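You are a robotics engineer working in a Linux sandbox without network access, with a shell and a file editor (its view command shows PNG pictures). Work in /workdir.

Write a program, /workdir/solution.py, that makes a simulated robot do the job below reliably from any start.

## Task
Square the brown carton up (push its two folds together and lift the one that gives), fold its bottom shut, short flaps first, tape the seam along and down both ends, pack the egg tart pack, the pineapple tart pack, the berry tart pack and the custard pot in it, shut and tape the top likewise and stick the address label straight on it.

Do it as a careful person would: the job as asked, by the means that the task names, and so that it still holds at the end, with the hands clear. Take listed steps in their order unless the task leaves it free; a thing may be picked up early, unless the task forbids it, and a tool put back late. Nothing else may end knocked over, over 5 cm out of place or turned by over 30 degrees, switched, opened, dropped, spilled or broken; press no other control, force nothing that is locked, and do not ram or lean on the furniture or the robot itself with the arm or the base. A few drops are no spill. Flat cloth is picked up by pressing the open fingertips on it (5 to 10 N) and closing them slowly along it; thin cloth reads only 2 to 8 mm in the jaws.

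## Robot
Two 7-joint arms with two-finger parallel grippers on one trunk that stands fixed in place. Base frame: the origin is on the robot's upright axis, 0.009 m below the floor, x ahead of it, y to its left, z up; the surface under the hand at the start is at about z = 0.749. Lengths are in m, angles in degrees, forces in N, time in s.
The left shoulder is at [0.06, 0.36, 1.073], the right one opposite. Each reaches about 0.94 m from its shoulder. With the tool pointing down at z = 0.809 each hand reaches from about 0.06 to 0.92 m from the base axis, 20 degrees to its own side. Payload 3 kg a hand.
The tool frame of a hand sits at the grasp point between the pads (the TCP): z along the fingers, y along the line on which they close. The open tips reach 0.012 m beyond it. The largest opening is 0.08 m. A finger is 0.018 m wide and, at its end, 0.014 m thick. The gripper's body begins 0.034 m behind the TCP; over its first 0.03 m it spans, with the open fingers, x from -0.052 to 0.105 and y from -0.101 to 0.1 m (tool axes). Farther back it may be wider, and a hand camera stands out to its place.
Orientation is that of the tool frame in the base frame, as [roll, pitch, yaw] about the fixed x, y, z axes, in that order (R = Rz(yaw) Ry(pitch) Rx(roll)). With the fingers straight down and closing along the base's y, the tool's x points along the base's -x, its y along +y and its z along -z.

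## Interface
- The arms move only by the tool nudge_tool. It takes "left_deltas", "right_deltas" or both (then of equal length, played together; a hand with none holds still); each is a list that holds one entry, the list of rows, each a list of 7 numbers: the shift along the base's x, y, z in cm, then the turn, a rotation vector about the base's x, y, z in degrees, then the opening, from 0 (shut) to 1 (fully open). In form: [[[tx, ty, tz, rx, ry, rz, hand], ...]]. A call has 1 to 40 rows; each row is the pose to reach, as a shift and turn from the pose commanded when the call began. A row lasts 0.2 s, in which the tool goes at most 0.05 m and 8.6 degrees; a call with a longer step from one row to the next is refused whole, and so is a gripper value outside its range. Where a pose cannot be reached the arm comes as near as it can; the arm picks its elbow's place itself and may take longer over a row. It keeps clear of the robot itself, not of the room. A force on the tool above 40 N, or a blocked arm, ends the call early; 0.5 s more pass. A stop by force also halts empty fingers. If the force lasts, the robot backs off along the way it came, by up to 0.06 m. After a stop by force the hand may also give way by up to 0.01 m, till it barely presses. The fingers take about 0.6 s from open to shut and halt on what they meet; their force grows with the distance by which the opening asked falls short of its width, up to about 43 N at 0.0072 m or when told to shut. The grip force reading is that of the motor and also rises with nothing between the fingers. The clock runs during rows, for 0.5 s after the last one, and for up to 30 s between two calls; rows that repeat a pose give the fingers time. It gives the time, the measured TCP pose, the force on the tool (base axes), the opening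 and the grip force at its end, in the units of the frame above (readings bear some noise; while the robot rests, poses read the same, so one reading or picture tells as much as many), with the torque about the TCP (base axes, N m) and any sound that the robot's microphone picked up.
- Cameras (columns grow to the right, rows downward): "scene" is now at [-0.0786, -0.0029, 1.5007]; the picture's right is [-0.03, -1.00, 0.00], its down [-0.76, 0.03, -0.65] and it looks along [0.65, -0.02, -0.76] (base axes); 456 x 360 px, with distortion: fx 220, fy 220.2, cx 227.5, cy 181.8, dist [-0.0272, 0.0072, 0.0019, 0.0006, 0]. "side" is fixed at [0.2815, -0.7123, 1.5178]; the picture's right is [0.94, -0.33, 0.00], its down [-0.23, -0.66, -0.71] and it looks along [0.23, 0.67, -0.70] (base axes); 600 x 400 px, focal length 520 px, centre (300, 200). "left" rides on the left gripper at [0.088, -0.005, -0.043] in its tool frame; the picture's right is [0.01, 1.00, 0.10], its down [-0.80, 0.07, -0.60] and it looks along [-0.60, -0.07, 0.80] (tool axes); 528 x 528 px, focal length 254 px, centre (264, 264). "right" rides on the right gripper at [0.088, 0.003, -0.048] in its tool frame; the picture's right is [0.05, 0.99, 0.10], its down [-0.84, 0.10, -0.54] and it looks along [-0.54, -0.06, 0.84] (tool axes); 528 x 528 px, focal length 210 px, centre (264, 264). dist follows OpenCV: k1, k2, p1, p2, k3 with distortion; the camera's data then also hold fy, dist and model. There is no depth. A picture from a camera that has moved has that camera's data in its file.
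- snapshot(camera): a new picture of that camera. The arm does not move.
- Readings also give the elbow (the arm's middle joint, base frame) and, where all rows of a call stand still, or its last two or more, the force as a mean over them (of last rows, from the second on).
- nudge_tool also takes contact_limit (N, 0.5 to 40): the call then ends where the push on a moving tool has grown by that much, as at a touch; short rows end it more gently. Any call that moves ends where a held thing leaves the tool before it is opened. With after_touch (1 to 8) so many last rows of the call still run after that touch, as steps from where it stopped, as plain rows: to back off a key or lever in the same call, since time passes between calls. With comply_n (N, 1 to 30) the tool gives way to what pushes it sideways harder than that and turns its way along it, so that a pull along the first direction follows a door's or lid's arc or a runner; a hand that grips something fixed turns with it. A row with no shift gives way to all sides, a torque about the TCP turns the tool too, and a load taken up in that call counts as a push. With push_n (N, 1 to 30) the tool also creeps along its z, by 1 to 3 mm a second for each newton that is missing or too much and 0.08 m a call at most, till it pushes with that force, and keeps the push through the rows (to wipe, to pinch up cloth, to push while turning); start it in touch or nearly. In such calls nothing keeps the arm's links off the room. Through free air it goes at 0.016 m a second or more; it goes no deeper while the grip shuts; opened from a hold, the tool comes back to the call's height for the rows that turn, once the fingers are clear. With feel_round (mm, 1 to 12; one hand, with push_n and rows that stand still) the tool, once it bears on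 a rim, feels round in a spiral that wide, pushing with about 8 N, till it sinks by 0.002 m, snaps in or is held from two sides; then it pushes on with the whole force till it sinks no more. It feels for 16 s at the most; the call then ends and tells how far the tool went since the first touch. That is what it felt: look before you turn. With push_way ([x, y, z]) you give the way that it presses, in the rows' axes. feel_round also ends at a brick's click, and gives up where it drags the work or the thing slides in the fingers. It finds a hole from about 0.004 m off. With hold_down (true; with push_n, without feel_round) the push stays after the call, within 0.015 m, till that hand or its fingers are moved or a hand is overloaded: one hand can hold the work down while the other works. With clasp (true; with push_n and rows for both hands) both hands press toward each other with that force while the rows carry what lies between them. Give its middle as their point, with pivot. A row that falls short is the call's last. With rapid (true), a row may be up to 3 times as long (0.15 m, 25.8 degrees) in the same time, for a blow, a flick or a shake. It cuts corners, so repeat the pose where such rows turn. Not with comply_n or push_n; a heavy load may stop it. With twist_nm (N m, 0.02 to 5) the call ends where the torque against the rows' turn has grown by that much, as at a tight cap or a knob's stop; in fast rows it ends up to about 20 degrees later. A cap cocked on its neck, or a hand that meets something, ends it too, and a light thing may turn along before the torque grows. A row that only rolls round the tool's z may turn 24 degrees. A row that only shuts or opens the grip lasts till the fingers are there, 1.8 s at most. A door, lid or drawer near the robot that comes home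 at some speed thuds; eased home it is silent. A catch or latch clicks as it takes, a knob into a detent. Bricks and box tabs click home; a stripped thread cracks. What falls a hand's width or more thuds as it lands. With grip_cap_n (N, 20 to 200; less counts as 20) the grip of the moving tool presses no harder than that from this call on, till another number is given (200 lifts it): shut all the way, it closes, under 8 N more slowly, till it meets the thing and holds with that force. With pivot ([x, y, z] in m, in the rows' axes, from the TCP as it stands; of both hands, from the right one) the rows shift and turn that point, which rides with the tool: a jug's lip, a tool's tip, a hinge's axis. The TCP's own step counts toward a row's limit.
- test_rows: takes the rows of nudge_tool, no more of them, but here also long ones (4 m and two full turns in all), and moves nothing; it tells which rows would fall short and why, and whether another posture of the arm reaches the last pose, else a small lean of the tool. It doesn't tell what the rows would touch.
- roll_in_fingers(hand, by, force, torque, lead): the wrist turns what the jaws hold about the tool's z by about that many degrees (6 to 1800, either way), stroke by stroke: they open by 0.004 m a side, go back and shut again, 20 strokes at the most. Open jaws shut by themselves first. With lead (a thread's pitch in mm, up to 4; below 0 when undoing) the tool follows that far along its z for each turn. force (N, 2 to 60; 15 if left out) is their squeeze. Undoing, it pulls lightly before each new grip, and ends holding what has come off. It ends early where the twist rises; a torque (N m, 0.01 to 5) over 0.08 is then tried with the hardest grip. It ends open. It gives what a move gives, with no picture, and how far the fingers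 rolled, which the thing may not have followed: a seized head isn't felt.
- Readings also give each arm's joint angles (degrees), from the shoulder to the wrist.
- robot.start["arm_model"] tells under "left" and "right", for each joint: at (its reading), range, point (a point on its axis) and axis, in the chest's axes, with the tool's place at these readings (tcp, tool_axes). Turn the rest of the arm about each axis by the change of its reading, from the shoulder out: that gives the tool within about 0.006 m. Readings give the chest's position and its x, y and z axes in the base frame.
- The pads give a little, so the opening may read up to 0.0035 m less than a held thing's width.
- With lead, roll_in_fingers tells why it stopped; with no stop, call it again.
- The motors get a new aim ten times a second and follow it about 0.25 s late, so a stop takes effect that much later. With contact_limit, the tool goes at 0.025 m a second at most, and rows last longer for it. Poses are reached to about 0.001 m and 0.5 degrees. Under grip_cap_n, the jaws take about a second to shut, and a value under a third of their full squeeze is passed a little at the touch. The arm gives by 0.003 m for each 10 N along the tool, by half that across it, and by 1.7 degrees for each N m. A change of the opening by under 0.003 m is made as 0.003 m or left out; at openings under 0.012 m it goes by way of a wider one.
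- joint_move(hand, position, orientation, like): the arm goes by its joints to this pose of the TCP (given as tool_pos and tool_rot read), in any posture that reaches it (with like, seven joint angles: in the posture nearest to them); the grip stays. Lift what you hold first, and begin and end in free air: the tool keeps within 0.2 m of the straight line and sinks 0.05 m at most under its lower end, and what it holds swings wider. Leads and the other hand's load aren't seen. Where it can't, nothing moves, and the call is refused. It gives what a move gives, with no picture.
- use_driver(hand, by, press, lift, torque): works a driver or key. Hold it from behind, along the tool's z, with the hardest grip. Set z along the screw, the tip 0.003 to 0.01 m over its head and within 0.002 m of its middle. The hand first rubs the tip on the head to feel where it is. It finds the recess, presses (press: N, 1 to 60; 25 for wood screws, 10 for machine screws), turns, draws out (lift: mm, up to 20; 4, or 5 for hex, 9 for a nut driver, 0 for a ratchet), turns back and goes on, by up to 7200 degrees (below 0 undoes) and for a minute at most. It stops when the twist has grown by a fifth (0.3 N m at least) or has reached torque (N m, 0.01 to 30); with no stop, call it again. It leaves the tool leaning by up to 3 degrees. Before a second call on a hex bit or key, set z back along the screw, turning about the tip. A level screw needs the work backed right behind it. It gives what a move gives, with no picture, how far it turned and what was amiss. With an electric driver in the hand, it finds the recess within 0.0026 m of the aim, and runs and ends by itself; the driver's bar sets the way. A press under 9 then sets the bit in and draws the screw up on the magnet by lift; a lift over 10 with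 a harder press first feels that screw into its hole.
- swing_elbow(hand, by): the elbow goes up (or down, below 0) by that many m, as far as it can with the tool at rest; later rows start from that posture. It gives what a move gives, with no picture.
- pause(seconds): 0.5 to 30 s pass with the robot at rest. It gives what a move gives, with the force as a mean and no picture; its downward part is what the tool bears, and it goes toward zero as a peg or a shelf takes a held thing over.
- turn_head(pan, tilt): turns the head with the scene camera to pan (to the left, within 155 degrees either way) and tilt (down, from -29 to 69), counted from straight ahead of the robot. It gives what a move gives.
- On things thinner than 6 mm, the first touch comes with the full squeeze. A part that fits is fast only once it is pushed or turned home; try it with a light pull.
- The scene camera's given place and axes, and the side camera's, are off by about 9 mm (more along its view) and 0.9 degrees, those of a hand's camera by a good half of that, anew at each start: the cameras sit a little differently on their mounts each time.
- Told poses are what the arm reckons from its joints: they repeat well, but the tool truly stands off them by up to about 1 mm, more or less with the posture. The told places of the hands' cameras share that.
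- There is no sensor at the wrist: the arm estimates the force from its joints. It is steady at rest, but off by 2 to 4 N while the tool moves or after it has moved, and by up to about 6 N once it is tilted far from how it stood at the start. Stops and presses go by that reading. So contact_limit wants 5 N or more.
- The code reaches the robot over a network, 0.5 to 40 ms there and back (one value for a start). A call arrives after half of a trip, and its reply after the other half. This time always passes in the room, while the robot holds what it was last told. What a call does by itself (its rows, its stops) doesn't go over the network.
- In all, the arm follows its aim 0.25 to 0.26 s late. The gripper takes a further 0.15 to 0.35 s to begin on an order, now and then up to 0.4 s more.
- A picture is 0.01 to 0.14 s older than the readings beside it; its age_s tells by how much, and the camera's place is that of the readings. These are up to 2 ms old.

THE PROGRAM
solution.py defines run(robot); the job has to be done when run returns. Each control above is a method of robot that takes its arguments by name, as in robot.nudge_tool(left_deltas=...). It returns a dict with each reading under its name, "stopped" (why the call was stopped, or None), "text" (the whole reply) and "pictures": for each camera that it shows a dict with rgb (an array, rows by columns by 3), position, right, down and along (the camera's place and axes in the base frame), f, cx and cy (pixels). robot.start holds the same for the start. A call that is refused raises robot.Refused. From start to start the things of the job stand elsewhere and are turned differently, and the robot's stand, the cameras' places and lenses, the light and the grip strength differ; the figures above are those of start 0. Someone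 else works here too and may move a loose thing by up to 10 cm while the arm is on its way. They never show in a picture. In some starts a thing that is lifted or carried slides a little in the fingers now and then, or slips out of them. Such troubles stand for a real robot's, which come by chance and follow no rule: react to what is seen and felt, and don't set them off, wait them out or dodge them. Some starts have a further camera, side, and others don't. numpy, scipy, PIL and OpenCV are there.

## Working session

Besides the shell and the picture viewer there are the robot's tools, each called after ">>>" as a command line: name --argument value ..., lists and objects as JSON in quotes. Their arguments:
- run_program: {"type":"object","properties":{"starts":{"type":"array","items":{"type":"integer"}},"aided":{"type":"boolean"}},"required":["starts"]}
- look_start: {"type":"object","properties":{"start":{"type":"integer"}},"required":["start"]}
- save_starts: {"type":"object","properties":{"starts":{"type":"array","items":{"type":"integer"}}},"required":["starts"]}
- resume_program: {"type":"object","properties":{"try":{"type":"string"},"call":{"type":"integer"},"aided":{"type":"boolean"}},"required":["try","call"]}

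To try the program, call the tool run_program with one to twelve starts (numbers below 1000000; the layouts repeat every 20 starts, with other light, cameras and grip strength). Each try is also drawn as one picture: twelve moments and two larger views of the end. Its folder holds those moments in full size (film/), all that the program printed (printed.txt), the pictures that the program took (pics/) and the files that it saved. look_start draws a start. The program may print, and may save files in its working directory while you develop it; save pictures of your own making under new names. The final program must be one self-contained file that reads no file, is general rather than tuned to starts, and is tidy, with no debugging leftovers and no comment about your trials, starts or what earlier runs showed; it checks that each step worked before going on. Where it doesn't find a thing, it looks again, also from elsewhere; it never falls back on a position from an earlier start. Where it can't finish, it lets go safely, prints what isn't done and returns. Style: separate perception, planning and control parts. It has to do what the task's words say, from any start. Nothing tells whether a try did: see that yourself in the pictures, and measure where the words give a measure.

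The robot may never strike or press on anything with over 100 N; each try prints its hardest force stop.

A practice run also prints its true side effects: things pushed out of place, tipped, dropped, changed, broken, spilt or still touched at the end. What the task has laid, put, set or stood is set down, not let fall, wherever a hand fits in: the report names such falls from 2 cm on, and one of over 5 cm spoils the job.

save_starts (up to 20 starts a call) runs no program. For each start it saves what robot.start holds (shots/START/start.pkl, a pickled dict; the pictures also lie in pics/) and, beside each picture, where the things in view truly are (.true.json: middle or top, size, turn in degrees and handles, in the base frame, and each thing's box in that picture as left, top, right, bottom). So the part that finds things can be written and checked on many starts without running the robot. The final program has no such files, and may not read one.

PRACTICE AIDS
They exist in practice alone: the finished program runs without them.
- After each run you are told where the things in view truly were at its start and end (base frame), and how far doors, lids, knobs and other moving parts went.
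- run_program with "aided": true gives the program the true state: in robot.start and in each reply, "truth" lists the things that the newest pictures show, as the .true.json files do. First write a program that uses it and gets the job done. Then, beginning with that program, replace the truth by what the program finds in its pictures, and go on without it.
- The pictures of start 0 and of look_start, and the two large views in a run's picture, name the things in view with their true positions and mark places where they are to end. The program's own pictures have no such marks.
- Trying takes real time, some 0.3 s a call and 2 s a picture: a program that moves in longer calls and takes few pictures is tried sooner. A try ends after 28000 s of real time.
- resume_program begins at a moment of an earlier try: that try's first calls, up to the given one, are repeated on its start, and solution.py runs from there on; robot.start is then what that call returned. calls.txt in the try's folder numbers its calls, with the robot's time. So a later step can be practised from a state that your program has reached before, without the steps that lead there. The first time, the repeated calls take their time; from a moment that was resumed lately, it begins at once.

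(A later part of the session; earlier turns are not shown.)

```bash
cd /workdir && cat src/a_geometry.py src/d_planning.py src/e_control.py
```

```text
"""Erect, pack, tape and label a carton with two arms.

Parts: geometry, the models of the things, perception, planning, control, the steps of the job.
Lengths are in m, angles in degrees, forces in N; a pose is a 4 x 4 matrix in the base frame.
"""
import itertools
import math

import cv2
import numpy as np
from scipy import ndimage
from scipy.optimize import least_squares, minimize
from scipy.sparse.csgraph import dijkstra
from scipy.spatial.transform import Rotation


class Trouble(Exception):
    """A step did not work as it should."""


# ======================================================================================
# Geometry
# ======================================================================================

X, Y, Z = np.eye(3)
ORIGIN = np.zeros(3)
HANDS = ("left", "right")
OTHER = {"left": "right", "right": "left"}
inv, norm = np.linalg.inv, np.linalg.norm


def sin(angle):
    return np.sin(np.radians(angle))


def cos(angle):
    return np.cos(np.radians(angle))


def wrap(angle, period=360):
    return (angle + period / 2) % period - period / 2


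def unit(vector):
    return np.asarray(vector, float) / norm(vector)


def pose(place=ORIGIN, rotation=np.eye(3)):
    frame = np.eye(4)
    frame[:3, :3], frame[:3, 3] = rotation, place
    return frame


def shift(*way):
    return pose(way[0] if len(way) == 1 else way)


def turn(axis, angle, about=ORIGIN):
    rotation = cv2.Rodrigues(unit(axis) * math.radians(angle))[0]
    return pose(about - rotation @ about, rotation)


def flat(x, y, z, yaw):
    """A level frame."""
    return shift(x, y, z) @ turn(Z, yaw)


def aim(place, z_axis, x_hint):
    """The frame with this z axis whose x axis lies nearest to the hint."""
    z_axis = unit(z_axis)
    x_axis = unit(x_hint - z_axis * np.dot(x_hint, z_axis))
    return pose(place, np.column_stack([x_axis, np.cross(z_axis, x_axis), z_axis]))


def at(frame, *points):
    """Carry a point, or an array of points, out of a frame."""
    return np.asarray(points[0] if len(points) == 1 else points, float) @ frame[:3, :3].T + frame[:3, 3]


def yaw_of(frame):
    return math.degrees(math.atan2(frame[1, 0], frame[0, 0]))


def rotation_between(first, second):
    return Rotation.from_matrix(second[:3, :3] @ first[:3, :3].T).as_rotvec(degrees=True)


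def apart(first, second):
    """Distance and angle between two poses."""
    return norm(second[:3, 3] - first[:3, 3]), norm(rotation_between(first, second))


def blend(first, second, part):
    rotation = Rotation.from_rotvec(rotation_between(first, second) * part, degrees=True).as_matrix()
    return pose(first[:3, 3] * (1 - part) + second[:3, 3] * part, rotation @ first[:3, :3])


def subdivide(paths, length, angle):
    """Cut paths that run together ({hand: poses}) into steps; a shorter path waits at its end."""
    rows = {hand: [path[0]] for hand, path in paths.items()}
    for k in range(1, max(map(len, paths.values()))):
        legs = {hand: (rows[hand][-1], path[min(k, len(path) - 1)]) for hand, path in paths.items()}
        count = max(1, math.ceil((np.array([apart(*leg) for leg in legs.values()]) / (length, angle)).max() - 1e-6))
        for hand, leg in legs.items():
            rows[hand] += [blend(*leg, (i + 1) / count) for i in range(count)]
    return rows


class Block:
    """A box between two corners in a frame."""

    def __init__(self, frame, low, high):
        self.frame = frame @ shift((np.array(low) + high) / 2)
        self.half = abs(np.array(high) - low) / 2

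    def distance(self, points):
        beyond = abs((points - self.frame[:3, 3]) @ self.frame[:3, :3]) - self.half
        return norm(np.maximum(beyond, 0), axis=-1) + np.minimum(beyond.max(-1), 0)

    def corners(self):
        return at(self.frame, np.array(list(itertools.product((-1, 1), repeat=3))) * self.half)

    def balls(self, radius=0.02):
        """Balls (x, y, z, radius) that fill the box."""
        radius = min(radius, max(self.half.min(), 0.008))
        inner = np.maximum(self.half - radius, 0)
        grid = itertools.product(*(np.linspace(-h, h, math.ceil(h / 0.018) + 1) for h in inner))
        return np.array([[*at(self.frame, point), radius] for point in grid])


def carry_balls(frame, balls):
    return np.column_stack([at(frame, balls[:, :3]), balls[:, 3]])


# ======================================================================================
# Planning: the arms' kinematics, clearance, postures and routes
# ======================================================================================

JOINT_LOW = np.array([-164, -99, -164, 6, -164, -33, -209.0])
JOINT_HIGH = np.array([164, 99, 164, 174, 164, 179, 119.0])
MIRROR = {"left": -1, "right": 1}
SHOULDER = {"left": np.array([0.06, 0.36, 1.073]), "right": np.array([0.06, -0.36, 1.073])}
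UPPER_ARM, FOREARM, ELBOW_OFFSET, WRIST_OFFSET, TOOL_LENGTH = 0.316, 0.384, 0.0825, 0.088, 0.207
LINKS = np.array([(0, 0, 0), (0, 0, 0), (0, 0, UPPER_ARM), (ELBOW_OFFSET, 0, 0), (-ELBOW_OFFSET, 0, FOREARM),
                  (0, 0, 0), (-WRIST_OFFSET, 0, 0)])
PARKED = np.array([-8, -38, 0, 135, 0, 83, -10.0])
TIP = 0.012            # the fingertips beyond the TCP
FINGER_HALF = 0.009    # half a finger's width, along the tool's x
FINGER_THICK = 0.014   # along the tool's y
NO_BALLS = np.zeros((0, 4))
PALM_BALLS = np.array([(0, y, z, 0.023) for y in (-0.08, -0.055, -0.028, 0, 0.028, 0.055, 0.08) for z in (-0.058, -0.088)]
                      + [(0.088, 0, -0.057, 0.021), (0.088, 0, -0.09, 0.018), (0.07, 0, -0.125, 0.03),
                         (-0.036, 0, -0.06, 0.017), (-0.036, 0, -0.09, 0.017), (0, 0.065, -0.125, 0.028)])
ARM_RADII = np.array([0.065, 0.062, 0.062, 0.062, 0.06, 0.06, 0.055, 0.036, 0.036, 0.058, 0.055, 0.05, 0.05, 0.05, 0.048])
ROBOT_BLOCKS = [Block(pose(), (-0.3, -0.5, 0), (0.2, 0.5, 0.75)), Block(pose(), (-0.22, -0.1, 0), (-0.02, 0.1, 1.6))]


def hand_balls(opening, load=NO_BALLS):
    """The hand and what it carries, as balls in the tool frame."""
    side = (opening + FINGER_THICK) / 2
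    fingers = [(0, s * (side + out), z, radius) for s in (-1, 1)
               for out, z, radius in ((0, 0.004, 0.008), (0, -0.008, 0.009), (0.004, -0.025, 0.012))]
    return np.vstack([fingers, PALM_BALLS, load])


def clearance(centres, radii, blocks):
    """The least distance between balls (..., n, 3) and blocks."""
    return np.min([(block.distance(centres) - radii).min(-1) for block in blocks], axis=0)


def path_clearance(poses, balls, blocks):
    """The same for balls that ride with the tool through some poses."""
    return clearance(np.array([at(frame, balls[:, :3]) for frame in poses]), balls[:, 3], blocks).min()


def spin(axis, angles):
    """Rotation matrices about a coordinate axis; angles in radians."""
    i, j = (axis + 1) % 3, (axis + 2) % 3
    matrices = np.zeros(angles.shape + (3, 3))
    matrices[..., axis, axis] = 1
    matrices[..., i, i] = matrices[..., j, j] = np.cos(angles)
    matrices[..., j, i], matrices[..., i, j] = np.sin(angles), -np.sin(angles)
    return matrices


def forward(hand, joints):
    """For postures (n, 7): the TCP, the tool's axes, and a point on and the axis of each joint."""
    angles, mirror = np.radians(joints), MIRROR[hand]
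    point, axes = np.tile(SHOULDER[hand], (len(joints), 1)), np.tile(np.eye(3), (len(joints), 1, 1))
    points, hinges = [], []
    for j, link in enumerate(LINKS):
        point = point + axes @ link
        points.append(point)
        hinges.append(axes[:, :, 1] if j % 2 else mirror * axes[:, :, 2])
        axes = axes @ (spin(1, angles[:, j]) if j % 2 else spin(2, mirror * angles[:, j]))
    return point + TOOL_LENGTH * axes[:, :, 2], axes, np.stack(points, 1), np.stack(hinges, 1)


def tool_pose(hand, joints):
    tcp, axes, _, _ = forward(hand, joints[None])
    return pose(tcp[0], axes[0])


def postures(hand, target, step=3.0):
    """All postures that reach a pose, one family member for each step of the last joint."""
    mirror = MIRROR[hand]
    q7 = np.radians(np.arange(JOINT_LOW[6], JOINT_HIGH[6], step))
    axes6 = target[:3, :3] @ spin(2, -mirror * q7)
    wrist = at(target, 0, 0, -TOOL_LENGTH) + WRIST_OFFSET * axes6[:, :, 0] - SHOULDER[hand]
    upper, fore = math.hypot(ELBOW_OFFSET, UPPER_ARM), math.hypot(ELBOW_OFFSET, FOREARM)
    found = []
    with np.errstate(invalid="ignore"):
        q4 = (math.atan2(ELBOW_OFFSET, UPPER_ARM) + math.atan2(ELBOW_OFFSET, FOREARM)
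              + np.arccos(((wrist ** 2).sum(1) - upper ** 2 - fore ** 2) / (2 * upper * fore)))
        wrist4 = spin(1, -q4) @ (LINKS[2] + LINKS[3]) + LINKS[4]
        wrist6 = np.einsum("nij,ni->nj", axes6, wrist)
        roll = np.arcsin(-wrist6[:, 1] / wrist4[:, 0])
        for q5, s in itertools.product((roll, np.pi - roll), (1, -1)):
            q6 = np.arctan2(wrist4[:, 0] * np.cos(q5), wrist4[:, 2]) - np.arctan2(wrist6[:, 0], wrist6[:, 2])
            axes3 = axes6 @ spin(1, -q6) @ spin(2, -q5) @ spin(1, -q4)
            q1, q3 = np.arctan2(s * axes3[:, 1, 2], s * axes3[:, 0, 2]), np.arctan2(s * axes3[:, 2, 1], -s * axes3[:, 2, 0])
            found.append(np.column_stack([mirror * q1, s * np.arccos(axes3[:, 2, 2]), mirror * q3, q4, mirror * q5, q6, q7]))
        middle = (JOINT_LOW + JOINT_HIGH) / 2
        joints = wrap(np.degrees(np.vstack(found)) - middle) + middle
        return joints[((joints > JOINT_LOW) & (joints < JOINT_HIGH)).all(1) & (abs(joints[:, 2]) < 110)]


def follow(hand, joints, poses):
    """How the arm follows poses from each of these postures (n, 7): (n, poses, 7), and its worst miss."""
    track, miss = [], np.zeros(len(joints))
    for target in poses:
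        for _ in range(3):
            tcp, axes, points, hinges = forward(hand, joints)
            error = np.hstack([target[:3, 3] - tcp, 0.15 * np.cross(axes.transpose(0, 2, 1), target[:3, :3].T).sum(1)])
            jacobian = np.concatenate([np.cross(hinges, tcp[:, None] - points), 0.3 * hinges], 2)
            gain = np.linalg.solve(jacobian.transpose(0, 2, 1) @ jacobian + 1e-4 * np.eye(6), error[..., None])
            joints = joints + np.degrees((jacobian @ gain)[..., 0])
        miss = np.maximum(miss, norm(error, axis=1))
        track.append(joints)
    return np.stack(track, 1), miss


def body_balls(hand, joints, tool_balls):
    """Centres (..., n, 3) and radii of the balls that stand for an arm and its hand."""
    tcp, axes, points, hinges = forward(hand, joints.reshape(-1, 7))
    shoulder, elbow, wrist = points[:, 0], points[:, 3], points[:, 4]
    upper, fore, elbow_axis, wrist_axis = MIRROR[hand] * hinges[:, 2], MIRROR[hand] * hinges[:, 4], hinges[:, 3], hinges[:, 5]
    arm = [shoulder + 0.12 * upper, shoulder + 0.22 * upper, elbow + 0.045 * elbow_axis, elbow - 0.045 * elbow_axis]
    arm += [wrist - back * fore - out * wrist_axis for back, out in
            ((0.3, 0), (0.23, 0), (0.18, 0.04), (0.12, 0.08), (0.07, 0.09), (0, 0.072), (0, 0.02), (0, 0))]
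    arm += [tcp - back * axes[:, :, 2] for back in (0.242, 0.192, 0.142)]
    centres = np.concatenate([np.stack(arm, 1), tcp[:, None] + tool_balls[:, :3] @ axes.transpose(0, 2, 1)], 1)
    return centres.reshape(joints.shape[:-1] + (-1, 3)), np.concatenate([ARM_RADII, tool_balls[:, 3]])


def gap_between(first, second):
    """The least distance between two sets of body balls."""
    (a, a_radii), (b, b_radii) = first, second
    square = (a ** 2).sum(-1)[..., :, None] + (b ** 2).sum(-1)[..., None, :] - 2 * a @ np.swapaxes(b, -1, -2)
    return (np.sqrt(np.maximum(square, 0)) - a_radii[:, None] - b_radii).min((-1, -2))


def column_gap(centres, radii):
    """The least distance of forearm, hand and load from the columns that carry the shoulders."""
    centres, radii = centres[..., 6:, :], radii[6:]
    gaps = []
    for shoulder in SHOULDER.values():
        way = centres - shoulder
        way[..., 2] = np.maximum(way[..., 2], 0)
        gaps.append((norm(way, axis=-1) - radii - 0.11).min(-1))
    return np.minimum(*gaps)


def shortfall(value, wanted):
    """0 where a margin is as large as wanted, 1 where it is used up, and growing from there."""
    return np.maximum(1 - value / wanted, 0) ** 2


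def rate_postures(hand, poses, now, tool_balls, blocks):
    """Postures to start a stroke in, best first: their tracks and costs (under 1 is feasible)."""
    starts = postures(hand, poses[0])
    if len(starts) < 30:
        starts = postures(hand, poses[0], 0.7)
    if not len(starts):
        return np.zeros((0, len(poses), 7)), np.zeros(0)
    tracks, miss = follow(hand, starts, poses)
    margins = np.minimum(tracks - JOINT_LOW, JOINT_HIGH - tracks)
    margins[..., 3] = np.minimum(tracks[..., 3] - 35, 2 * (JOINT_HIGH[3] - tracks[..., 3]))
    centres, radii = body_balls(hand, tracks, tool_balls)
    links = clearance(centres[..., :len(ARM_RADII), :], ARM_RADII, blocks + ROBOT_BLOCKS).min(1)
    jerk = abs(np.diff(tracks, axis=1, prepend=tracks[:, :1])).max((1, 2))
    costs = (shortfall(margins.min((1, 2)) - 4, 22) + shortfall(links, 0.05) + miss * 500 + shortfall(45 - jerk, 25)
             + shortfall(column_gap(centres, radii).min(1), 0.05)
             + 0.001 * abs(tracks[..., 1:3]).max(1).sum(1) / 2 + 0.0003 * abs(starts - now).sum(1))
    order = np.argsort(costs)
    return tracks[order], costs[order]


def plan_stroke(paths, joints, tool_balls, blocks, alone=False):
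    """The best postures to follow paths ({hand: poses}) from, and the cost. A hand with no path stays."""
    rows = subdivide(paths, 0.04, 10)
    rated = {hand: rate_postures(hand, rows[hand], joints[hand], tool_balls[hand], blocks) for hand in paths}
    if not all(len(costs) for _, costs in rated.values()):
        return None, math.inf
    if alone:
        return {hand: rated[hand][0][0, 0] for hand in paths}, max(rated[hand][1][0] for hand in paths)
    options = {}
    for hand in HANDS:
        tracks, costs = rated.get(hand, (joints[hand][None, None], np.zeros(1)))
        count = max(1, int((costs < costs[0] + 0.7).sum()))
        picks = np.unique((np.linspace(0, 1, 16) ** 2 * (count - 1)).astype(int))
        options[hand] = [(tracks[i, 0], costs[i], body_balls(hand, tracks[i], tool_balls[hand])) for i in picks]
    best = None, math.inf
    for left, right in itertools.product(options["left"], options["right"]):
        cost = norm([left[1], right[1], shortfall(gap_between(left[2], right[2]).min() + 0.015, 0.08)])
        if cost < best[1]:
            best = {hand: start for hand, start in zip(HANDS, (left[0], right[0])) if hand in paths}, cost
    return best


def plan_route(hand, start, goal, tool_balls, other_arm, blocks):
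    """Postures that lead from start to goal in straight joint moves clear of everything, or None."""
    def room(joints):
        centres, radii = body_balls(hand, joints, tool_balls)
        return np.min([clearance(centres, radii, blocks + ROBOT_BLOCKS), column_gap(centres, radii),
                       gap_between((centres, radii), other_arm) - 0.01], axis=0)

    def free(joints):
        wanted = [np.minimum(0.035, left - 0.003 + 0.001 * abs(joints - end).max(1)) for end, left in zip(ends, room_at_ends)]
        return room(joints) >= np.minimum(*wanted)

    def leg_is_free(i, j):
        return free(np.linspace(nodes[i], nodes[j], int(abs(nodes[i] - nodes[j]).max() / 2.5) + 2)).all()

    ends = np.array([start, goal])
    room_at_ends, nodes = room(ends), ends
    if leg_is_free(0, 1):
        return [goal]
    raised = [follow(hand, end[None], [shift(0, 0, 0.04 * k) @ tool_pose(hand, end) for k in range(1, 7)])[0][0, 1::2]
              for end in ends]
    random = np.random.default_rng(0)
    mixes = random.dirichlet((1, 1, 0.7), 90) @ [start, goal, PARKED] + random.normal(0, 18, (90, 7))
    extra = np.clip(np.vstack(raised + [PARKED, mixes]), JOINT_LOW + 6, JOINT_HIGH - 6)
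    nodes = np.vstack([ends, extra[free(extra) & (extra[:, 3] > 45)]])
    lengths = norm((nodes[:, None] - nodes) * (1, 1, 1, 1, 0.6, 0.6, 0.4), axis=2) + 20
    checked = set()
    while True:
        total, previous = dijkstra(lengths, indices=1, return_predecessors=True)
        if math.isinf(total[0]):
            return None
        way = [0]
        while way[-1] != 1:
            way.append(previous[way[-1]])
        for i, j in zip(way, way[1:]):
            if (i, j) not in checked and not leg_is_free(i, j):
                lengths[i, j] = lengths[j, i] = 0
                break
            checked.add((i, j))
        else:
            return list(nodes[way[1:]])


def short_legs(hand, start, goal):
    """Split a straight joint move into legs on which the tool keeps close to a straight line."""
    tcp = forward(hand, np.linspace(start, goal, 11))[0]
    stray = norm(tcp - np.linspace(tcp[0], tcp[-1], 11), axis=1).max()
    if stray < 0.1 and tcp[:, 2].min() > min(tcp[0, 2], tcp[-1, 2]) - 0.02 and abs(goal - start).max() < 110:
        return [goal]
    middle = (start + goal) / 2
    return short_legs(hand, start, middle) + short_legs(hand, middle, goal)


# ======================================================================================
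# Control
# ======================================================================================

ROW_TIME, MOST_ROWS, WIDEST = 0.2, 40, 0.08


class Arms:
    """Both arms: poses in, robot calls out."""

    def __init__(self, robot, obstacles):
        self.robot, self.obstacles, self.reading = robot, obstacles, robot.start
        self.aim = {hand: self.pose(hand) for hand in HANDS}
        self.opening = {hand: min(self.width(hand), WIDEST) for hand in HANDS}
        self.load = {hand: NO_BALLS for hand in HANDS}
        self.sounds = []

    def pose(self, hand):
        rotation = Rotation.from_euler("xyz", self.reading[hand + "_tool_rot"], degrees=True)
        return pose(self.reading[hand + "_tool_pos"], rotation.as_matrix())

    def force(self, hand):
        return np.array(self.reading[hand + "_wrist_force"])

    def width(self, hand):
        return self.reading[hand + "_gripper_width"]

    def joints(self):
        return {hand: np.array(self.reading[hand + "_joint angles"]) for hand in HANDS}

    def balls(self):
        return {hand: hand_balls(self.width(hand), self.load[hand]) for hand in HANDS}

    def _call(self, control, **arguments):
        self.reading = getattr(self.robot, control)(**arguments)
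        self.sounds += [sound for sound in self.reading.get("heard", "").split(", ") if sound]

    def _play(self, rows, **options):
        """Send rows of poses ({hand: poses}). False if the robot stopped on the way."""
        for first in range(0, max(map(len, rows.values())), MOST_ROWS):
            part = {hand: poses[first:first + MOST_ROWS] for hand, poses in rows.items()}
            deltas = {hand + "_deltas": [[[*map(float, (row[:3, 3] - self.aim[hand][:3, 3]) * 100),
                                           *map(float, rotation_between(self.aim[hand], row)),
                                           float(np.clip(self.opening[hand] / WIDEST, 0, 1))] for row in poses]]
                      for hand, poses in part.items()}
            self._call("nudge_tool", **deltas, **options)
            if self.reading["stopped"] or any("out of reach" in key for key in self.reading):
                self.aim.update({hand: self.pose(hand) for hand in part})
                return False
            self.aim.update({hand: poses[-1] for hand, poses in part.items()})
        return True

    def try_move(self, paths, speed=0.2, turning=40, settle=0, **options):
        """Go through poses ({hand: pose or poses}) in straight lines. False if stopped on the way."""
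        paths = {hand: [self.aim[hand], *np.reshape(path, (-1, 4, 4))] for hand, path in paths.items()}
        rows = subdivide(paths, speed * ROW_TIME, turning * ROW_TIME)
        return self._play({hand: poses[1:] + poses[-1:] * settle for hand, poses in rows.items()}, **options)

    def move(self, paths, speed=0.2, **options):
        if not self.try_move(paths, speed, **options):
            raise Trouble("a move was cut short (%s)" % (self.reading["stopped"] or "out of reach"))

    def nudge(self, hand, way, speed=0.2, **options):
        self.move({hand: shift(way) @ self.aim[hand]}, speed, **options)

    def touch(self, hand, target, limit=6):
        """Go slowly toward a pose. True if something was met before it."""
        return not self.try_move({hand: target}, 0.025, contact_limit=limit)

    def grip(self, openings, **options):
        self.opening.update(openings)
        self._play({hand: [self.aim[hand]] * 2 for hand in openings}, **options)

    def wait(self, seconds):
        self._call("pause", seconds=seconds)

    def plan(self, paths, alone=False):
        return plan_stroke(paths, self.joints(), self.balls(), self.obstacles(), alone)

    def _routes(self, goals):
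        """Routes for a list of (hand, posture), one arm after the other, or None."""
        joints, balls, routes = self.joints(), self.balls(), []
        for hand, goal in goals:
            other_arm = body_balls(OTHER[hand], joints[OTHER[hand]], balls[OTHER[hand]])
            route = plan_route(hand, joints[hand], goal, balls[hand], other_arm, self.obstacles())
            if route is None:
                return None
            routes.append((hand, route))
            joints[hand] = goal
        return routes

    def travel(self, goals):
        """Bring arms to postures ({hand: joints}) through free air."""
        orders = list(itertools.permutations(goals.items()))
        if len(goals) == 2:
            orders += [((order[1][0], PARKED), *order) for order in orders]
        routes = next(filter(None, map(self._routes, orders)), None)
        if routes is None:
            raise Trouble("no free way for the arm")
        for hand, route in routes:
            for via in route:
                for leg in short_legs(hand, self.joints()[hand], via):
                    if abs(leg - self.joints()[hand]).max() > 2:
                        self._joint_move(hand, leg)

    def _joint_move(self, hand, joints):
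        target = tool_pose(hand, joints)
        angles = Rotation.from_matrix(target[:3, :3]).as_euler("xyz", degrees=True)
        try:
            self._call("joint_move", hand=hand, position=target[:3, 3].tolist(), orientation=angles.tolist(),
                       like=joints.tolist())
        except self.robot.Refused as refusal:
            raise Trouble("the arm refused a move (%s)" % refusal) from None
        self.aim[hand] = self.pose(hand) if self.reading["stopped"] else target
        if self.reading["stopped"]:
            raise Trouble("the arm was stopped (%s)" % self.reading["stopped"])

    def reach(self, paths):
        """Go to the first poses of paths, in postures from which the rest can be followed."""
        goals, cost = self.plan(paths)
        if cost > 0.6 and len(paths) == 1:
            self.park(*set(HANDS) - set(paths))
            goals, cost = self.plan(paths)
        if cost > 1:
            raise Trouble("the work is out of the arms' reach")
        self.travel(goals)

    def park(self, *hands):
        self.travel({hand: PARKED for hand in hands or HANDS})
```

```bash
cd /workdir && cat dev/n.py dev/dry dev/show dev/last; cat solution.py
```

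```text
"""dev layer on top of src: truth-based world"""
import glob, builtins, time, os, pickle
for _f in sorted(glob.glob('/workdir/src/*.py')): exec(compile(open(_f).read(),_f,'exec'))
np.set_printoptions(precision=4,suppress=True,linewidth=160)
def print(*a):
    with open('log.txt','a') as f: builtins.print(*a,file=f)
class Dev(Arms):
    def __init__(s,robot,zt=0.7422):
        s.T={}; s.zt=zt; s.extra=[]; s.t0=time.time()
        for t in robot.start.get('truth',[]): s.T[t['name']]=t
        Arms.__init__(s,robot,s.blocks)
        for h in HANDS:
            if s.reading[h+'_grip_force']>8: s.opening[h]=0
    def blocks(s):
        B=[Block(pose(),(0.2,-1,0),(1.2,1,s.zt+0.0))]+s.extra
        for n,t in s.T.items():
            if 'foot_top_z' in t and 'size' in t and 'brown' not in n and t['foot_top_z'][0]<s.zt+.02:
                h=np.array(t['size'])/2; B.append(Block(flat(*t['centre'][:2],0,t.get('yaw',0)),(-h[0],-h[1],s.zt),(h[0],h[1],t['foot_top_z'][1])))
        return B
    def _call(s,control,**a):
        Arms._call(s,control,**a)
        extra={k[:30]:v for k,v in s.reading.items() if not k.startswith(('left_','right_','chest','head','time','text','truth','pict')) and 'joints allow' not in k and v}
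        if extra: print('   !',extra)
    def plan(s,paths,alone=False):
        t=time.time(); g,c=Arms.plan(s,paths,alone); print('   plan %.2f'%c,g and {h[0]:q.round().astype(int).tolist() for h,q in g.items()},'%.1fs'%(time.time()-t)); return g,c
    def snap(s,*cams):
        s.seen={}; out=[]
        for c in cams or ('side',):
            r=s.robot.snapshot(camera=c); out.append(r['pictures'][c])
            for t in r.get('truth',[]): s.T[t['name']]=t; s.seen[t['name']]=t
        return out
    def say(s,tag,*cams):
        if cams: s.snap(*cams); T=s.seen
        else:
            T={t['name']:t for t in s.reading.get('truth',[])}; s.T.update(T)
        a=' '.join(''.join(w[0] if w!='back' else 'k' for w in n.split()[2:])+'=%g'%t['now'] for n,t in sorted(T.items()) if abs(t.get('now',0))>1.5 and abs(t.get('now',0)-90)>1.5)
        c=T.get('brown carton')
        print(tag,'t',s.reading['time_s'],'(%d)'%(time.time()-s.t0),'FL',s.force('left'),'FR',s.force('right'),a,(c['centre'],c.get('yaw'),c.get('tilt')) if c else '')
    def box(s,cams=('side','scene')):
        """frame at the middle of the tube: x=u, y=v(top), z=front->back"""
        s.snap(*cams); T=s.seen
        g=lambda n: np.array(T[n]['centre']) if n in T else None
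        f,k,l,r=[g('brown carton'+n) for n in ('',' back wall',' left wall',' right wall')]
        c=(l+r)/2 if l is not None and r is not None else (f+k)/2
        u=unit(r-c if r is not None else c-l); w=k-c if k is not None else c-f
        w=unit(w-u*(w@u)); return pose(c,np.column_stack([u,np.cross(w,u),w]))
def look(target,direction,dist,up=Z):
    Rc=aim(np.array([0.088,0,-0.045]),[-0.57,-0.06,0.82],np.array([-0.82,0.08,-0.57]))
    return aim(np.array(target)-unit(direction)*dist,direction,-up)@inv(Rc)
def truth(k):
    import json; T={}
    for f in sorted(glob.glob('/workdir/shots/%d/pics/*.true.json'%k)):
        for t in json.load(open(f))['things']:
            if 'centre' in t and (t['name'] not in T or t['centre'][2]>T[t['name']]['centre'][2]): T[t['name']]=t
    return T
def tblocks(T,skip=()):
    zt=min(t['foot_top_z'][0] for n,t in T.items() if 'pack' in n); B={'table':Block(pose(),(0.2,-1,0),(1.2,1,zt))}
    for n,t in T.items():
        if 'foot_top_z' in t and 'size' in t and 'brown' not in n and n not in skip and n!='address label':
            h=np.array(t['size'])/2; B[n]=Block(flat(*t['centre'][:2],0,t.get('yaw',0)),(-h[0],-h[1],zt),(h[0],h[1],t['foot_top_z'][1]))
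    return B
def ev(paths,B=None,op=.03,load=NO_BALLS,v=True):
    B=B or [Block(pose(),(0.2,-1,0),(1.2,1,.7422))]; tb={'left':hand_balls(op),'right':hand_balls(op,load)}
    g,c=plan_stroke(paths,{h:PARKED for h in HANDS},tb,B)
    if g and v:
        rows=subdivide(paths,.04,10); W={h:follow(h,g[h][None],rows[h])[0][0] if h in g else PARKED[None] for h in HANDS}; bb={h:body_balls(h,W[h],tb[h]) for h in HANDS}
        builtins.print('cost %.2f gap %.3f'%(c,gap_between(bb['left'],bb['right']).min()),*['%s %s m%.0f l%.3f h%.3f'%(h[0],g[h].round().astype(int).tolist(),np.minimum(W[h]-JOINT_LOW,JOINT_HIGH-W[h]).min(),clearance(bb[h][0][:,:15],ARM_RADII,B).min(),path_clearance(rows[h],PALM_BALLS,B)) for h in g])
    return c
class Fake:
    """kinematic stand-in"""
    class Refused(Exception): pass
    def __init__(s,T=None):
        s.q={h:PARKED.copy() for h in HANDS}; s.w={h:.08 for h in HANDS}; s.t=0; s.n=0; s.T=list((T or {}).values()); s.start=s.read()
    def read(s,**kw):
        r=dict(time_s=round(s.t,1),stopped=None,truth=s.T,pictures={c:None for c in ('side','scene')+HANDS},**kw); s.n+=1
        for h in HANDS:
            T=tool_pose(h,s.q[h]); r.update({h+'_tool_pos':T[:3,3],h+'_tool_rot':Rotation.from_matrix(T[:3,:3]).as_euler('xyz',degrees=True),h+'_wrist_force':[0,0,0],h+'_ft_torque':[0,0,0],h+'_gripper_width':s.w[h],h+'_grip_force':0,h+'_joint angles':s.q[h]})
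        return r
    def nudge_tool(s,**a):
        kw={}
        for h in HANDS:
            if h+'_deltas' in a:
                T=tool_pose(h,s.q[h]); rows=np.array(a[h+'_deltas'][0]); s.w[h]=rows[-1,6]*.08
                W,miss=follow(h,s.q[h][None],[pose(T[:3,3]+r[:3]/100,Rotation.from_rotvec(r[3:6],degrees=True).as_matrix()@T[:3,:3]) for r in rows]); s.q[h]=W[0,-1]
                if miss[0]>.003 or (W<JOINT_LOW).any() or (W>JOINT_HIGH).any(): kw[h+' out of reach']=str(s.q[h].round())
        s.t+=.2*len(rows)+.5; return s.read(**kw)
    def joint_move(s,hand,like,**a): s.q[hand]=np.array(like); s.t+=2.2; return s.read()
    def pause(s,seconds): s.t+=seconds; return s.read()
    def snapshot(s,camera): return s.read()
    def turn_head(s,**a): return s.read()
#!/bin/bash
mkdir -p /tmp/dry; cd /tmp/dry; rm -f log.txt; python3 -c "
import runpy; g=runpy.run_path('/workdir/solution.py'); g['Dev'].box=lambda *a:g['pose'](); g['run'](g['Fake'](g['truth'](${1:-4})))" 2>&1 | tail -3; grep -E 'plan|!' log.txt | sed "s/'//g" | cut -c1-150
#!/bin/bash
cd /workdir; d=$(dev/last); cat $d/log.txt | sed 's/ kw=[0-9.]*//; s/ rw=[0-9.]*//; s/  */ /g' | cut -c1-170; tail -1 $d/calls.txt
#!/bin/bash
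ls -d /workdir/runs/* | tail -${1:-1}
import sys; sys.path.insert(0,'/workdir/dev')
from n import *
tip=lambda p,z,x: aim(np.array(p,float),z,x)@shift(0,0,-TIP)
def run(robot):
    try: go(Dev(robot))
    except Trouble as e: print('!!',e)
def go(b):
    C=flat(.53,-.06,b.zt,-60); b.snap('side','scene')
    b.extra=[Block(C,(-.124,-.092,0),(.124,.092,.167))]; b.park('left')
    P=tip((.075,-.092+.018,.165),Y-X,-Y)
    def N(t):
        R=turn(X,-90*t,np.array([0,0,.0835])); low=at(R,Block(pose(),(-.1,-.092,0),(.1,.092,.167)).corners())[:,2].min(); return shift(0,-.025*t,.001*t-low)@R
    b.grip({'right':.03}); path=[C@N(t)@P for t in np.linspace(0,1,10)]
    b.reach({'right':[C@P@shift(0,0,-.08)]+path}); b.move({'right':path[0]},.06); b.grip({'right':0}); b.say('pinch'); print(b.width('right'))
    for k in (3,6,9): b.move({'right':path[k-2:k+1]},.1,turning=25); b.say(k)
    b.grip({'right':.02}); b.move({'right':path[-1]@shift(0,0,-.08)}); B=b.box(); print(B[:3].T[[0,3]])
    C=flat(*B[:2,3],b.zt,yaw_of(B)) if B[0,3] else C; b.extra=[Block(C,(-.124,-.084,0),(.124,.084,.184))]
    SW=dict(left=1,right=-1)
    H=lambda s,l,z: C@tip((0,s*l,z),-Z*cos(15)-s*Y*sin(15),s*Y)@shift(-.009,0,0)
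    way=[(.065,.25),(.065,.162)]+[(.0815+.055*sin(t)-.002*cos(t),.104+.055*cos(t)+.002*sin(t)) for t in range(0,91,15)]
    b.grip({h:.06 for h in HANDS})
    b.reach({h:[H(s,*p) for p in way] for h,s in SW.items()}); b.move({h:[H(s,*p) for p in way[1:]] for h,s in SW.items()},.06); b.say('splayed','side')
    b.wait(6); b.say('held')
    b.move({h:[H(s,*p) for p in way[:-5:-1]+[(.11,.25)]] for h,s in SW.items()},.08); b.say('free')
    b.extra=[Block(C,(-.124,-.15,0),(.124,.15,.184))]; b.park(); b.say('parked','side','scene')
    for n,t in b.T.items():
        if 'pack' in n or 'pot' in n: print(n,t['centre'],t['size'],t['yaw'])
```

```bash
cd /workdir; for r in 013 034 040 044; do echo "=== $r"; cat runs/${r}_start4/solution.py; done
```

```text
=== 013
import sys; sys.path.insert(0,'/workdir/dev')
from x import *
def run(robot):
    b=Bot(robot); c=b.T['brown carton']
    C=pose([*c['centre'][:2],c['foot_top_z'][0]])@turn(Z,c['yaw'])
    def L(u,z,lean): return C@shift(u,0,z)@turn(Y,-lean)@tool([0,0,0],-Z,-X)@shift(0.009,0,-0.012)
    def R(u,z,lean,d=0.007): return C@shift(u,0,z)@turn(Y,lean)@tool([0,0,0],-Z,X)@shift(0.009,0,-0.012+d)
    b.op={'left':0.05,'right':0.05}
    b.move(L(-0.135,0.15,0),R(0.29,0.15,0))
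    b.move(L(-0.13,0.003,3),R(0.284,0.010,-3),v=0.1)
    sq=0.016
    b.move(L(-0.120+sq/2,0.003,3),R(0.28-sq/2,0.01,-3),v=0.02,hold=1); b.say('sq')
    b.move(right=R(0.28-sq/2,0.03,-3),v=0.03,hold=1); b.say('dz')
    def poses(a,press=0,slide=None):
        s=sq*np.interp(a,[15,40],[1,0]); sl=0.13*(1-cosd(min(a,80))) if slide is None else slide
        r=0.16-press; t=np.interp(a,[0,90],[0,0.004]); ll=np.interp(a,[40,75,100],[3,32,46])
        return L(-0.12+sl+s/2-t,0.003+np.interp(ll,[3,32,46],[0,.013,.028]),ll),R(0.12+sl-s/2+r*cosd(a)+t,0.004+r*sind(a)+t,np.interp(a,[10,90,130],[-3,-45,-45]))
    P=[poses(a) for a in (15,20,30,45,60,70,80,85,90)]
    b.move([p[0] for p in P],[p[1] for p in P],v=0.05,hold=1); b.say(90)
    for a,pr in ((95,0.002),(100,0.003),(103,0.004),(103,0.005),(103,0.006),(103,0.007)):
        b.move(*poses(a,pr),v=0.05,hold=1); b.say((a,pr))
        if a>102 and b.F('right')[2]>17: break
    b.say(a,'scene')
    b.go('left',shift(-0.02*C[:3,0]+0.0*Z)@b.cmd['left'],v=0.05); b.say('left off')
    b.go('left',shift(-0.17*C[:3,0]+0.22*Z)@b.cmd['left']); b.say('left off')
    for a in (110,120,130,140):
        b.move(right=poses(a,pr*(140-a)/37)[1],v=0.05,hold=1); b.say(a)
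    b.say(a,'scene')
    for a in range(130,79,-10):
        b.move(right=poses(a,-0.002)[1],v=0.05,hold=1); b.say(('back',a))
    b.go('right',shift(0.03*C[:3,0]+0.03*Z)@b.cmd['right'],v=0.03); b.say('off','side','scene')
    b.last=robot.pause(seconds=10); b.say('later')
=== 034
import sys; sys.path.insert(0,'/workdir/dev')
from e import *
def run(robot):
    b=Bot(robot); top,u,w=frame(b); c=top-.0505*Z
    for h,s in (('left',-1),('right',1)):
        H=shift(c+s*u*.1737+.1*Z)@tool([0,0,0],-s*u*cosd(8)-Z*sind(8),Z); enter(b,h,[shift(.05*Z)@H,shift(-.1*Z-.05*s*u)@H])
    roll(b,c,u,0*Z,0,0,np.array([.535,-.075,c[2]]),0,yaw=27)
    b.move(*[shift(.15*Z)@b.cmd[h] for h in HANDS])
    top,u,w=frame(b); print(top,u)
    H=pose([.499,-.312,.771])@turn(Z,2)@GH
    L=lambda s,h,lean=4: tool(top+s*u+h*Z,-Z*cosd(lean)+u*sind(lean),-u)@shift(0,0,-0.012)
    R=lambda s,h,e: gunpose(top+s*u+h*Z,u,e)@GH
    b.grip(right=0.06,left=0.03)
    enter(b,'right',[shift(0.3*Z)@H,H,shift(0.3*Z)@H,R(.17,.1,70)])
    b.go('right',[shift(0.08*Z)@H]); b.go('right',H,v=0.05); b.grip(right=0)
    b.go('right',shift(0.3*Z)@H,v=0.1)
    enter(b,'left',[L(-0.2,0.12),L(-0.1,0),L(-0.3,0.1)]); b.go('left',L(-0.105,0.07)); b.go('left',L(-0.105,-0.005),v=0.05); b.say('l')
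    enter(b,'right',[R(.17,.1,70),R(.136,-.05,115),R(.14,.02,100),R(-.14,.02,45),R(-.14,-.05,40),R(-.14,-.05,65)]); b.go('right',R(.16,-.05,90)); G(b); gs(b,'pre',top,u)
    for p in ((.145,-.05,100),(.131,-.05,100),(.138,-.049,100),(.138,-.03,100),(.138,0,90),(.134,.01,90),(.124,.015,90),(.10,.015,90),(.07,.015,90),(.07,.009,90)):
        b.go('right',R(*p),v=0.03,hold=2); gs(b,p,top,u,'side','right')
    G(b)
=== 040
import sys; sys.path.insert(0,'/workdir/dev')
from e import *
def run(robot):
    b=Bot(robot); b.op={'right':0,'left':0.03}
    top=np.array([.541,-.070,.926]); u=unit([cosd(-66.8),sind(-66.8),0]); w=np.cross(Z,u)
    def R(s,h,e,pry=0):
        H=gunpose(top+s*u+h*Z,u,e)@GH; return turn(w,pry,H[:3,3])@H
    L=lambda s,h,lat=0: tool(top+s*u+h*Z+lat*w,-Z,-u)@shift(0,0,-0.012)
    def go(*ps,v=.03):
        b.go('right',[R(*p) for p in ps],v=v,hold=1); gs(b,np.round(ps[-1],3),top,u)
    go((.145,-.048,80))
    go((.1365,-.048,80,4))
    go((.1365,-.03,80,5.5),(.1365,-.006,80,7))
    arc=lambda s0,h0,r,A,E,P:[(s0+r*cosd(a),h0+r*sind(a),e,p) for a,e,p in zip(A,E,P)]
    go(*arc(.118,-.006,.0175,(15,30,45,60,75,90),[80]*6,(7,6.5,5.5,4,2,0))); go((.07,.011,85))
    b.go('left',[shift(0,0,.07)@b.cmd['left'],shift(0.15,.3,.25)@b.cmd['left']]); gs(b,'left off',top,u)
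    go((.0,.011,70),(-.06,.011,50),(-.10,.011,25,1),v=.06); G(b)
    b.go('left',[L(.04,.2,.08),L(.04,.02)]); b.go('left',L(.04,-.005),v=.03); G(b)
    go((-.118,.0115,20,1.5),*arc(-.118,-.006,.0175,(105,120,135,150,165,180),(18,16,14,12,12,12),(1.5,1,.5,0,-.5,-1))); go((-.134,-.03,12,-1)); go((-.134,-.05,12,-1)); G(b)
    for e in (45,52,58): go((-.136,-.05,e),v=.08)
    go((-.17,-.03,50),(-.15,.1,50),v=.1); b.snap('scene')
=== 044
import sys; sys.path.insert(0,'/workdir/dev')
from e import *
def run(robot):
    b=Bot(robot); b.op={'right':0,'left':0.08}
    H=pose([.499,-.312,.771])@turn(Z,2)@GH
    W,m=kin.best('right',[shift(0,0,.3)@H,H],np.array(b.last['right_joint angles'])); jpath(b,'right',W[0])
    b.go('right',shift(0,0,.03)@H); b.go('right',shift(0,0,-.003)@H,v=.03,contact_limit=6); b.say('down'); b.grip(right=.06); b.go('right',shift(0,0,.25)@H); b.say('up','side'); print(b.T['red tape gun'])
    c=np.array([0.822,-0.248,0.817]); a=np.array([cosd(-17),sind(-17),0]); n=np.cross(Z,a)
    for d,dist in ((a*.6-Z,.2),(a-.8*Z,.17),(n+.3*a-.8*Z,.17)):
        V=look(c-.03*a,d,dist); b.go('right',V); b.say('look','right')
    for k,t in b.T.items():
        if 'label' in k: print(t)
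    b.go('right',shift(-.1,0,.15)@V)
```

```bash
cd /workdir && for r in 047 049 051; do echo "=== $r"; cat runs/${r}_start4/solution.py; done; echo; sed -n '/def shorts/,$p' dev/e.py | head -70
```

```text
=== 047
import sys; sys.path.insert(0,'/workdir/dev')
from n import *
def run(robot):
    b=Dev(robot); b.extra=[Block(flat(.54,-.078,b.zt,-66),(-.124,-.084,0),(.124,.084,.186))]
    b.snap('side','scene')
    def lab(tag,*c): b.say(tag,*c); print('     ',b.width('right'),{k:v for k,v in b.seen.get('address label',{}).items() if k not in('name','box')})
    c=np.array([0.822,-0.248,0.817]); a=np.array([cos(-17),sin(-17),0]); e=28
    d=np.cross(Z,a); z=d*cos(e)-Z*sin(e); p=c-a*(.057-.009)-d*.02
    H=min((aim(p,z,sg*np.cross(Z,d))@shift(0,0,-TIP) for sg in (1,-1)),key=lambda H:b.plan({'right':[shift(-.04*d+.12*Z)@H,shift(-.04*d)@H,H]})[1]+shortfall(path_clearance([H],PALM_BALLS,b.blocks()),.02))
    b.grip({'right':.04})
    b.reach({'right':[shift(-.04*d+.12*Z)@H,shift(-.04*d)@H,H,shift(-.05*a+.2*Z)@H]})
    b.move({'right':shift(-.04*d)@H},.1); lab('pre','right')
    b.move({'right':H},.04); lab('at','right')
    b.grip({'right':0}); lab('shut','right','side')
    b.nudge('right',-.01*a+.005*Z,.02); lab('p1','right')
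    b.nudge('right',-.02*a+.01*Z,.02); lab('p2','right')
    b.nudge('right',-.02*a+.03*Z,.03); lab('p3','right','side')
    b.nudge('right',.15*Z,.1); lab('up','right','side')
=== 049
import sys; sys.path.insert(0,'/workdir/dev')
from n import *
def run(robot):
    b=Dev(robot); b.extra=[Block(flat(.54,-.078,b.zt,-66),(-.124,-.084,0),(.124,.084,.186))]
    b.snap('side','scene')
    def lab(tag,*c): b.say(tag,*c); print('     ',b.width('right'),{k:v for k,v in b.seen.get('address label',{}).items() if k not in('name','box','size')})
    F=flat(.54,-.078,.926,24)@shift(0,-.04,0)
    R=lambda lat,h,e=10: F@aim(np.array([-.048,lat,h]),Y*cos(e)-Z*sin(e),-X)@shift(0,0,-TIP)
    L=lambda s,lat,h: F@aim(np.array([s,lat,h+.003]),-Z*cos(20)-Y*sin(20),Y)@shift(0,0,-TIP)
    b.grip({'left':.03})
    b.reach({'right':[R(-.06,.1),R(-.06,.016),R(-.12,.016)],'left':[L(0,.06,.12),L(0.01,-.03,0)]})
    lab('over','left')
    for h in (.05,.035,.025,.016): b.move({'right':R(-.06,h)},.04); lab(h,'left')
    b.move({'left':L(.01,-.03,.015)},.1); b.move({'left':L(.01,-.03,-.003)},.03); lab('pressed','left')
    b.opening['right']=.012; b.move({'right':R(-.06,.022)},.01,settle=3); lab('open','right')
    b.move({'right':R(-.11,.022)},.02); lab('out','right')
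    b.move({'right':R(-.16,.08)},.1)
    b.move({'left':L(.01,-.03,.05)},.05); lab('up','left','right')
    for s,lat in ((-.025,-.065),(.025,-.065),(.025,-.015),(-.025,-.015)):
        b.move({'left':[L(s,lat,.02),L(s,lat,-.003),L(s,lat,-.003),L(s,lat,.02)]},.06)
    b.move({'left':L(0,0,.08)}); lab('done','left','right')
=== 051
import sys; sys.path.insert(0,'/workdir/dev')
from n import *
tip=lambda p,z,x: aim(np.array(p,float),z,x)@shift(0,0,-TIP)
S=dict(left=-1,right=1)
def clasp(b,C,H,Ms,op):
    u=C[:3,0]; b.grip({h:op for h in HANDS})
    b.reach({h:[shift(0,0,.06)@C@H(s,.03),C@H(s,.01)]+[m@H(s,0) for m in Ms] for h,s in S.items()})
    b.move({h:[C@H(s,.015),C@H(s,.004)] for h,s in S.items()},.08,settle=2); F0=b.force('left')-b.force('right'); b.say('pre')
    for gap in np.arange(-0.002,-0.014,-0.002):
        b.move({h:C@H(s,gap) for h,s in S.items()},.03,settle=1); f=-(b.force('left')-b.force('right')-F0)@u/2
        if f>11: break
    print(gap,f)
    b.move({h:[m@H(s,gap) for m in Ms[:-1]] for h,s in S.items()},.1,turning=25); b.say('rolled','side')
    b.move({h:Ms[-1]@H(s,gap) for h,s in S.items()},.04); b.say('down')
    b.move({h:[Ms[-1]@H(s,.015),shift(0,0,.06)@Ms[-1]@H(s,.03)] for h,s in S.items()},.08); b.say('free'); print(b.box()[:3].T[[0,3]])
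def run(robot):
    b=Dev(robot); C=flat(.54,-.078,b.zt,-66); b.extra=[Block(C,(-.124,-.084,0),(.124,.084,.186))]
    b.snap('side','scene'); D=flat(.53,-.06,b.zt,-60); up=shift(0,0,.03)
    H=lambda s,gap: shift(s*(.1237+gap),0,.184-.025)@tip(ORIGIN,-Z-s*.05*X,s*X)@shift(.009,0,0)
    clasp(b,C,H,[up@C,up@D,D],.06); C=D; b.extra=[Block(C,(-.124,-.092,0),(.124,.092,.186))]
    H=lambda s,gap: shift(s*(.1237+gap),-.04,.145)@turn(X,45)@tip(ORIGIN,-s*X*cos(8)-Z*sin(8),Z)@shift(-.009,0,0)
    def M(t,lift):
        R=turn(X,-90*t,np.array([0,0,.092])); low=at(R,Block(pose(),(-.1,-.0835,0),(.1,.0835,.184)).corners())[:,2].min(); return C@shift(0,0,lift-low)@R
    clasp(b,C,H,[M(t,.02) for t in np.linspace(0,1,7)]+[M(1,0)],.04)
    b.extra=[Block(C,(-.124,-.092,0),(.124,.092,.167))]; b.park('left')
    P=tip((.04,-.092+.022,.165),Y-X,-Y)@shift(0,0,.006)
    def N(t):
        R=turn(X,-90*t,np.array([0,0,.0835])); low=at(R,Block(pose(),(-.1,-.092,0),(.1,.092,.167)).corners())[:,2].min(); return shift(0,0,.001*t-low)@R
    b.grip({'right':.03}); path=[C@N(t)@P for t in np.linspace(0,1,10)]
    b.reach({'right':[C@P@shift(0,0,-.08)]+path}); b.move({'right':path[0]},.06); b.grip({'right':0}); b.say('pinch'); print(b.width('right'))
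    for k in (3,6,9): b.move({'right':path[k-2:k+1]},.1,turning=25); b.say(k,'side')
    b.grip({'right':.02}); b.move({'right':path[-1]@shift(0,0,-.08)}); b.say('free'); print(b.box()[:3].T[[0,3]])

def shorts(b,T=(150,150)):
    top,u,w=frame(b)
    def SP(s,d,h): return pose(top+s*u*d+h*Z+0.0*w)@turn(w,s*8)@shift(s*u*0.04)@tool([0,0,0],-Z,-w)@shift(0,0,-0.012)   # pad edge of inner finger
    both=lambda d,h:[SP(s,d,h) for s in (-1,1)]
    b.op={'left':0.08,'right':0.08}
    b.move(*both(0.19,0.12)); b.move(*both(0.155,0.10)); b.move(*both(0.155,0.055),v=0.08); b.say('pre')
    W=[both(*p) for p in ((0.138,0.055),(0.118,0.05),(0.104,0.035),(0.10,0.01),(0.10,-0.02))]
    b.move([p[0] for p in W],[p[1] for p in W],v=0.04); b.say('mid')
    b.move(*[SP(s,0.1217-0.036*sind(t)+0.002*cosd(t),-0.004+0.036*cosd(t)+0.002*sind(t)) for s,t in zip((-1,1),T)],v=0.03)
    b.last=b.r.pause(seconds=8); b.say('held')
    W=[both(*p) for p in ((0.102,0.02),(0.14,0.07),(0.2,0.14))]
    b.move([p[0] for p in W],[p[1] for p in W],v=0.06); b.say('free','side')
def longs(b):
    top,u,w=frame(b)
    def LP(lat,h,lean,du=0.0):   # inner edge of tips
        return [tool(top+s*w*lat-s*u*du+h*Z,-Z*cosd(lean)-s*w*sind(lean),s*w)@shift(0.009,0,-0.012) for s in (1,-1)]
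    P=LP(0.11,0.15,15,0.22); jgo(b,'left',P[0]); jgo(b,'right',P[1])
    b.move(*LP(0.11,0.11,20)); G(b); b.move(*LP(0.10,0.066,20),v=0.06); b.say('pre','scene')
    def lo(t):
        r=np.interp(t,[0,45,90],[0.066,0.055,0.035]); return LP(0.0815-r*sind(t)+0.002*cosd(t),r*cosd(t)+0.003*sind(t),np.interp(t,[0,60],[20,25]))
    for t in (10,20,40,60,75,85,90,93):
        if not b.move(*lo(t),v=0.05,hold=1): break
        b.say(t)
        if max(np.linalg.norm(b.F(h)) for h in HANDS)>22: break
    G(b); b.last=b.r.pause(seconds=10); b.say('held','scene')
    b.move(*LP(0.07,0.05,25),v=0.06); b.move(*LP(0.10,0.10,20)); b.move(*LP(0.1,0.14,10,0.22)); b.say('free','side','scene')
def enter(b,h,poses):
    W,m=kin.best(h,poses,np.array(b.last[h+'_joint angles'])); print('enter',h,W[0].round(),W[-1].round(),'margin %.0f'%m); b.jmove(h,poses[0],W[0])
def gs(b,tag,top,u,*cams):
    b.snap(*(cams or ('side',))); T=b.seen; g=T.get('red tape gun'); s=''
    if g:
        c=np.array(g['centre']); d=np.array(g['handles'][0])-c
        Gp=b.meas('right')@inv(GH); s='dev %s'%(1000*(c-Gp[:3,3])@Gp[:3,:3]).round()
    a=[T.get('brown carton %s bottom flap'%n,{}).get('now') for n in ('front','back')]; c=T.get('brown carton',{})
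    print(tag,'L',b.F('left'),'R',b.F('right'),'tq',np.array(b.last['right_ft_torque']),'w',b.W('right'),b.last['right_grip_force'],s,a,c.get('centre'),c.get('yaw'))
def jpath(b,h,q1,step=70):
    q0=np.array(b.last[h+'_joint angles']); n=int(abs(q1-q0).max()/step)+1
    for i in range(1,n+1):
        q=q0+(q1-q0)*i/n; T=kin.fk(h,q)[0]; b.jmove(h,T,q); print('  jp',T[:3,3],q.round(),np.round(b.last[h+'_joint angles']),b.last['time_s'])
```

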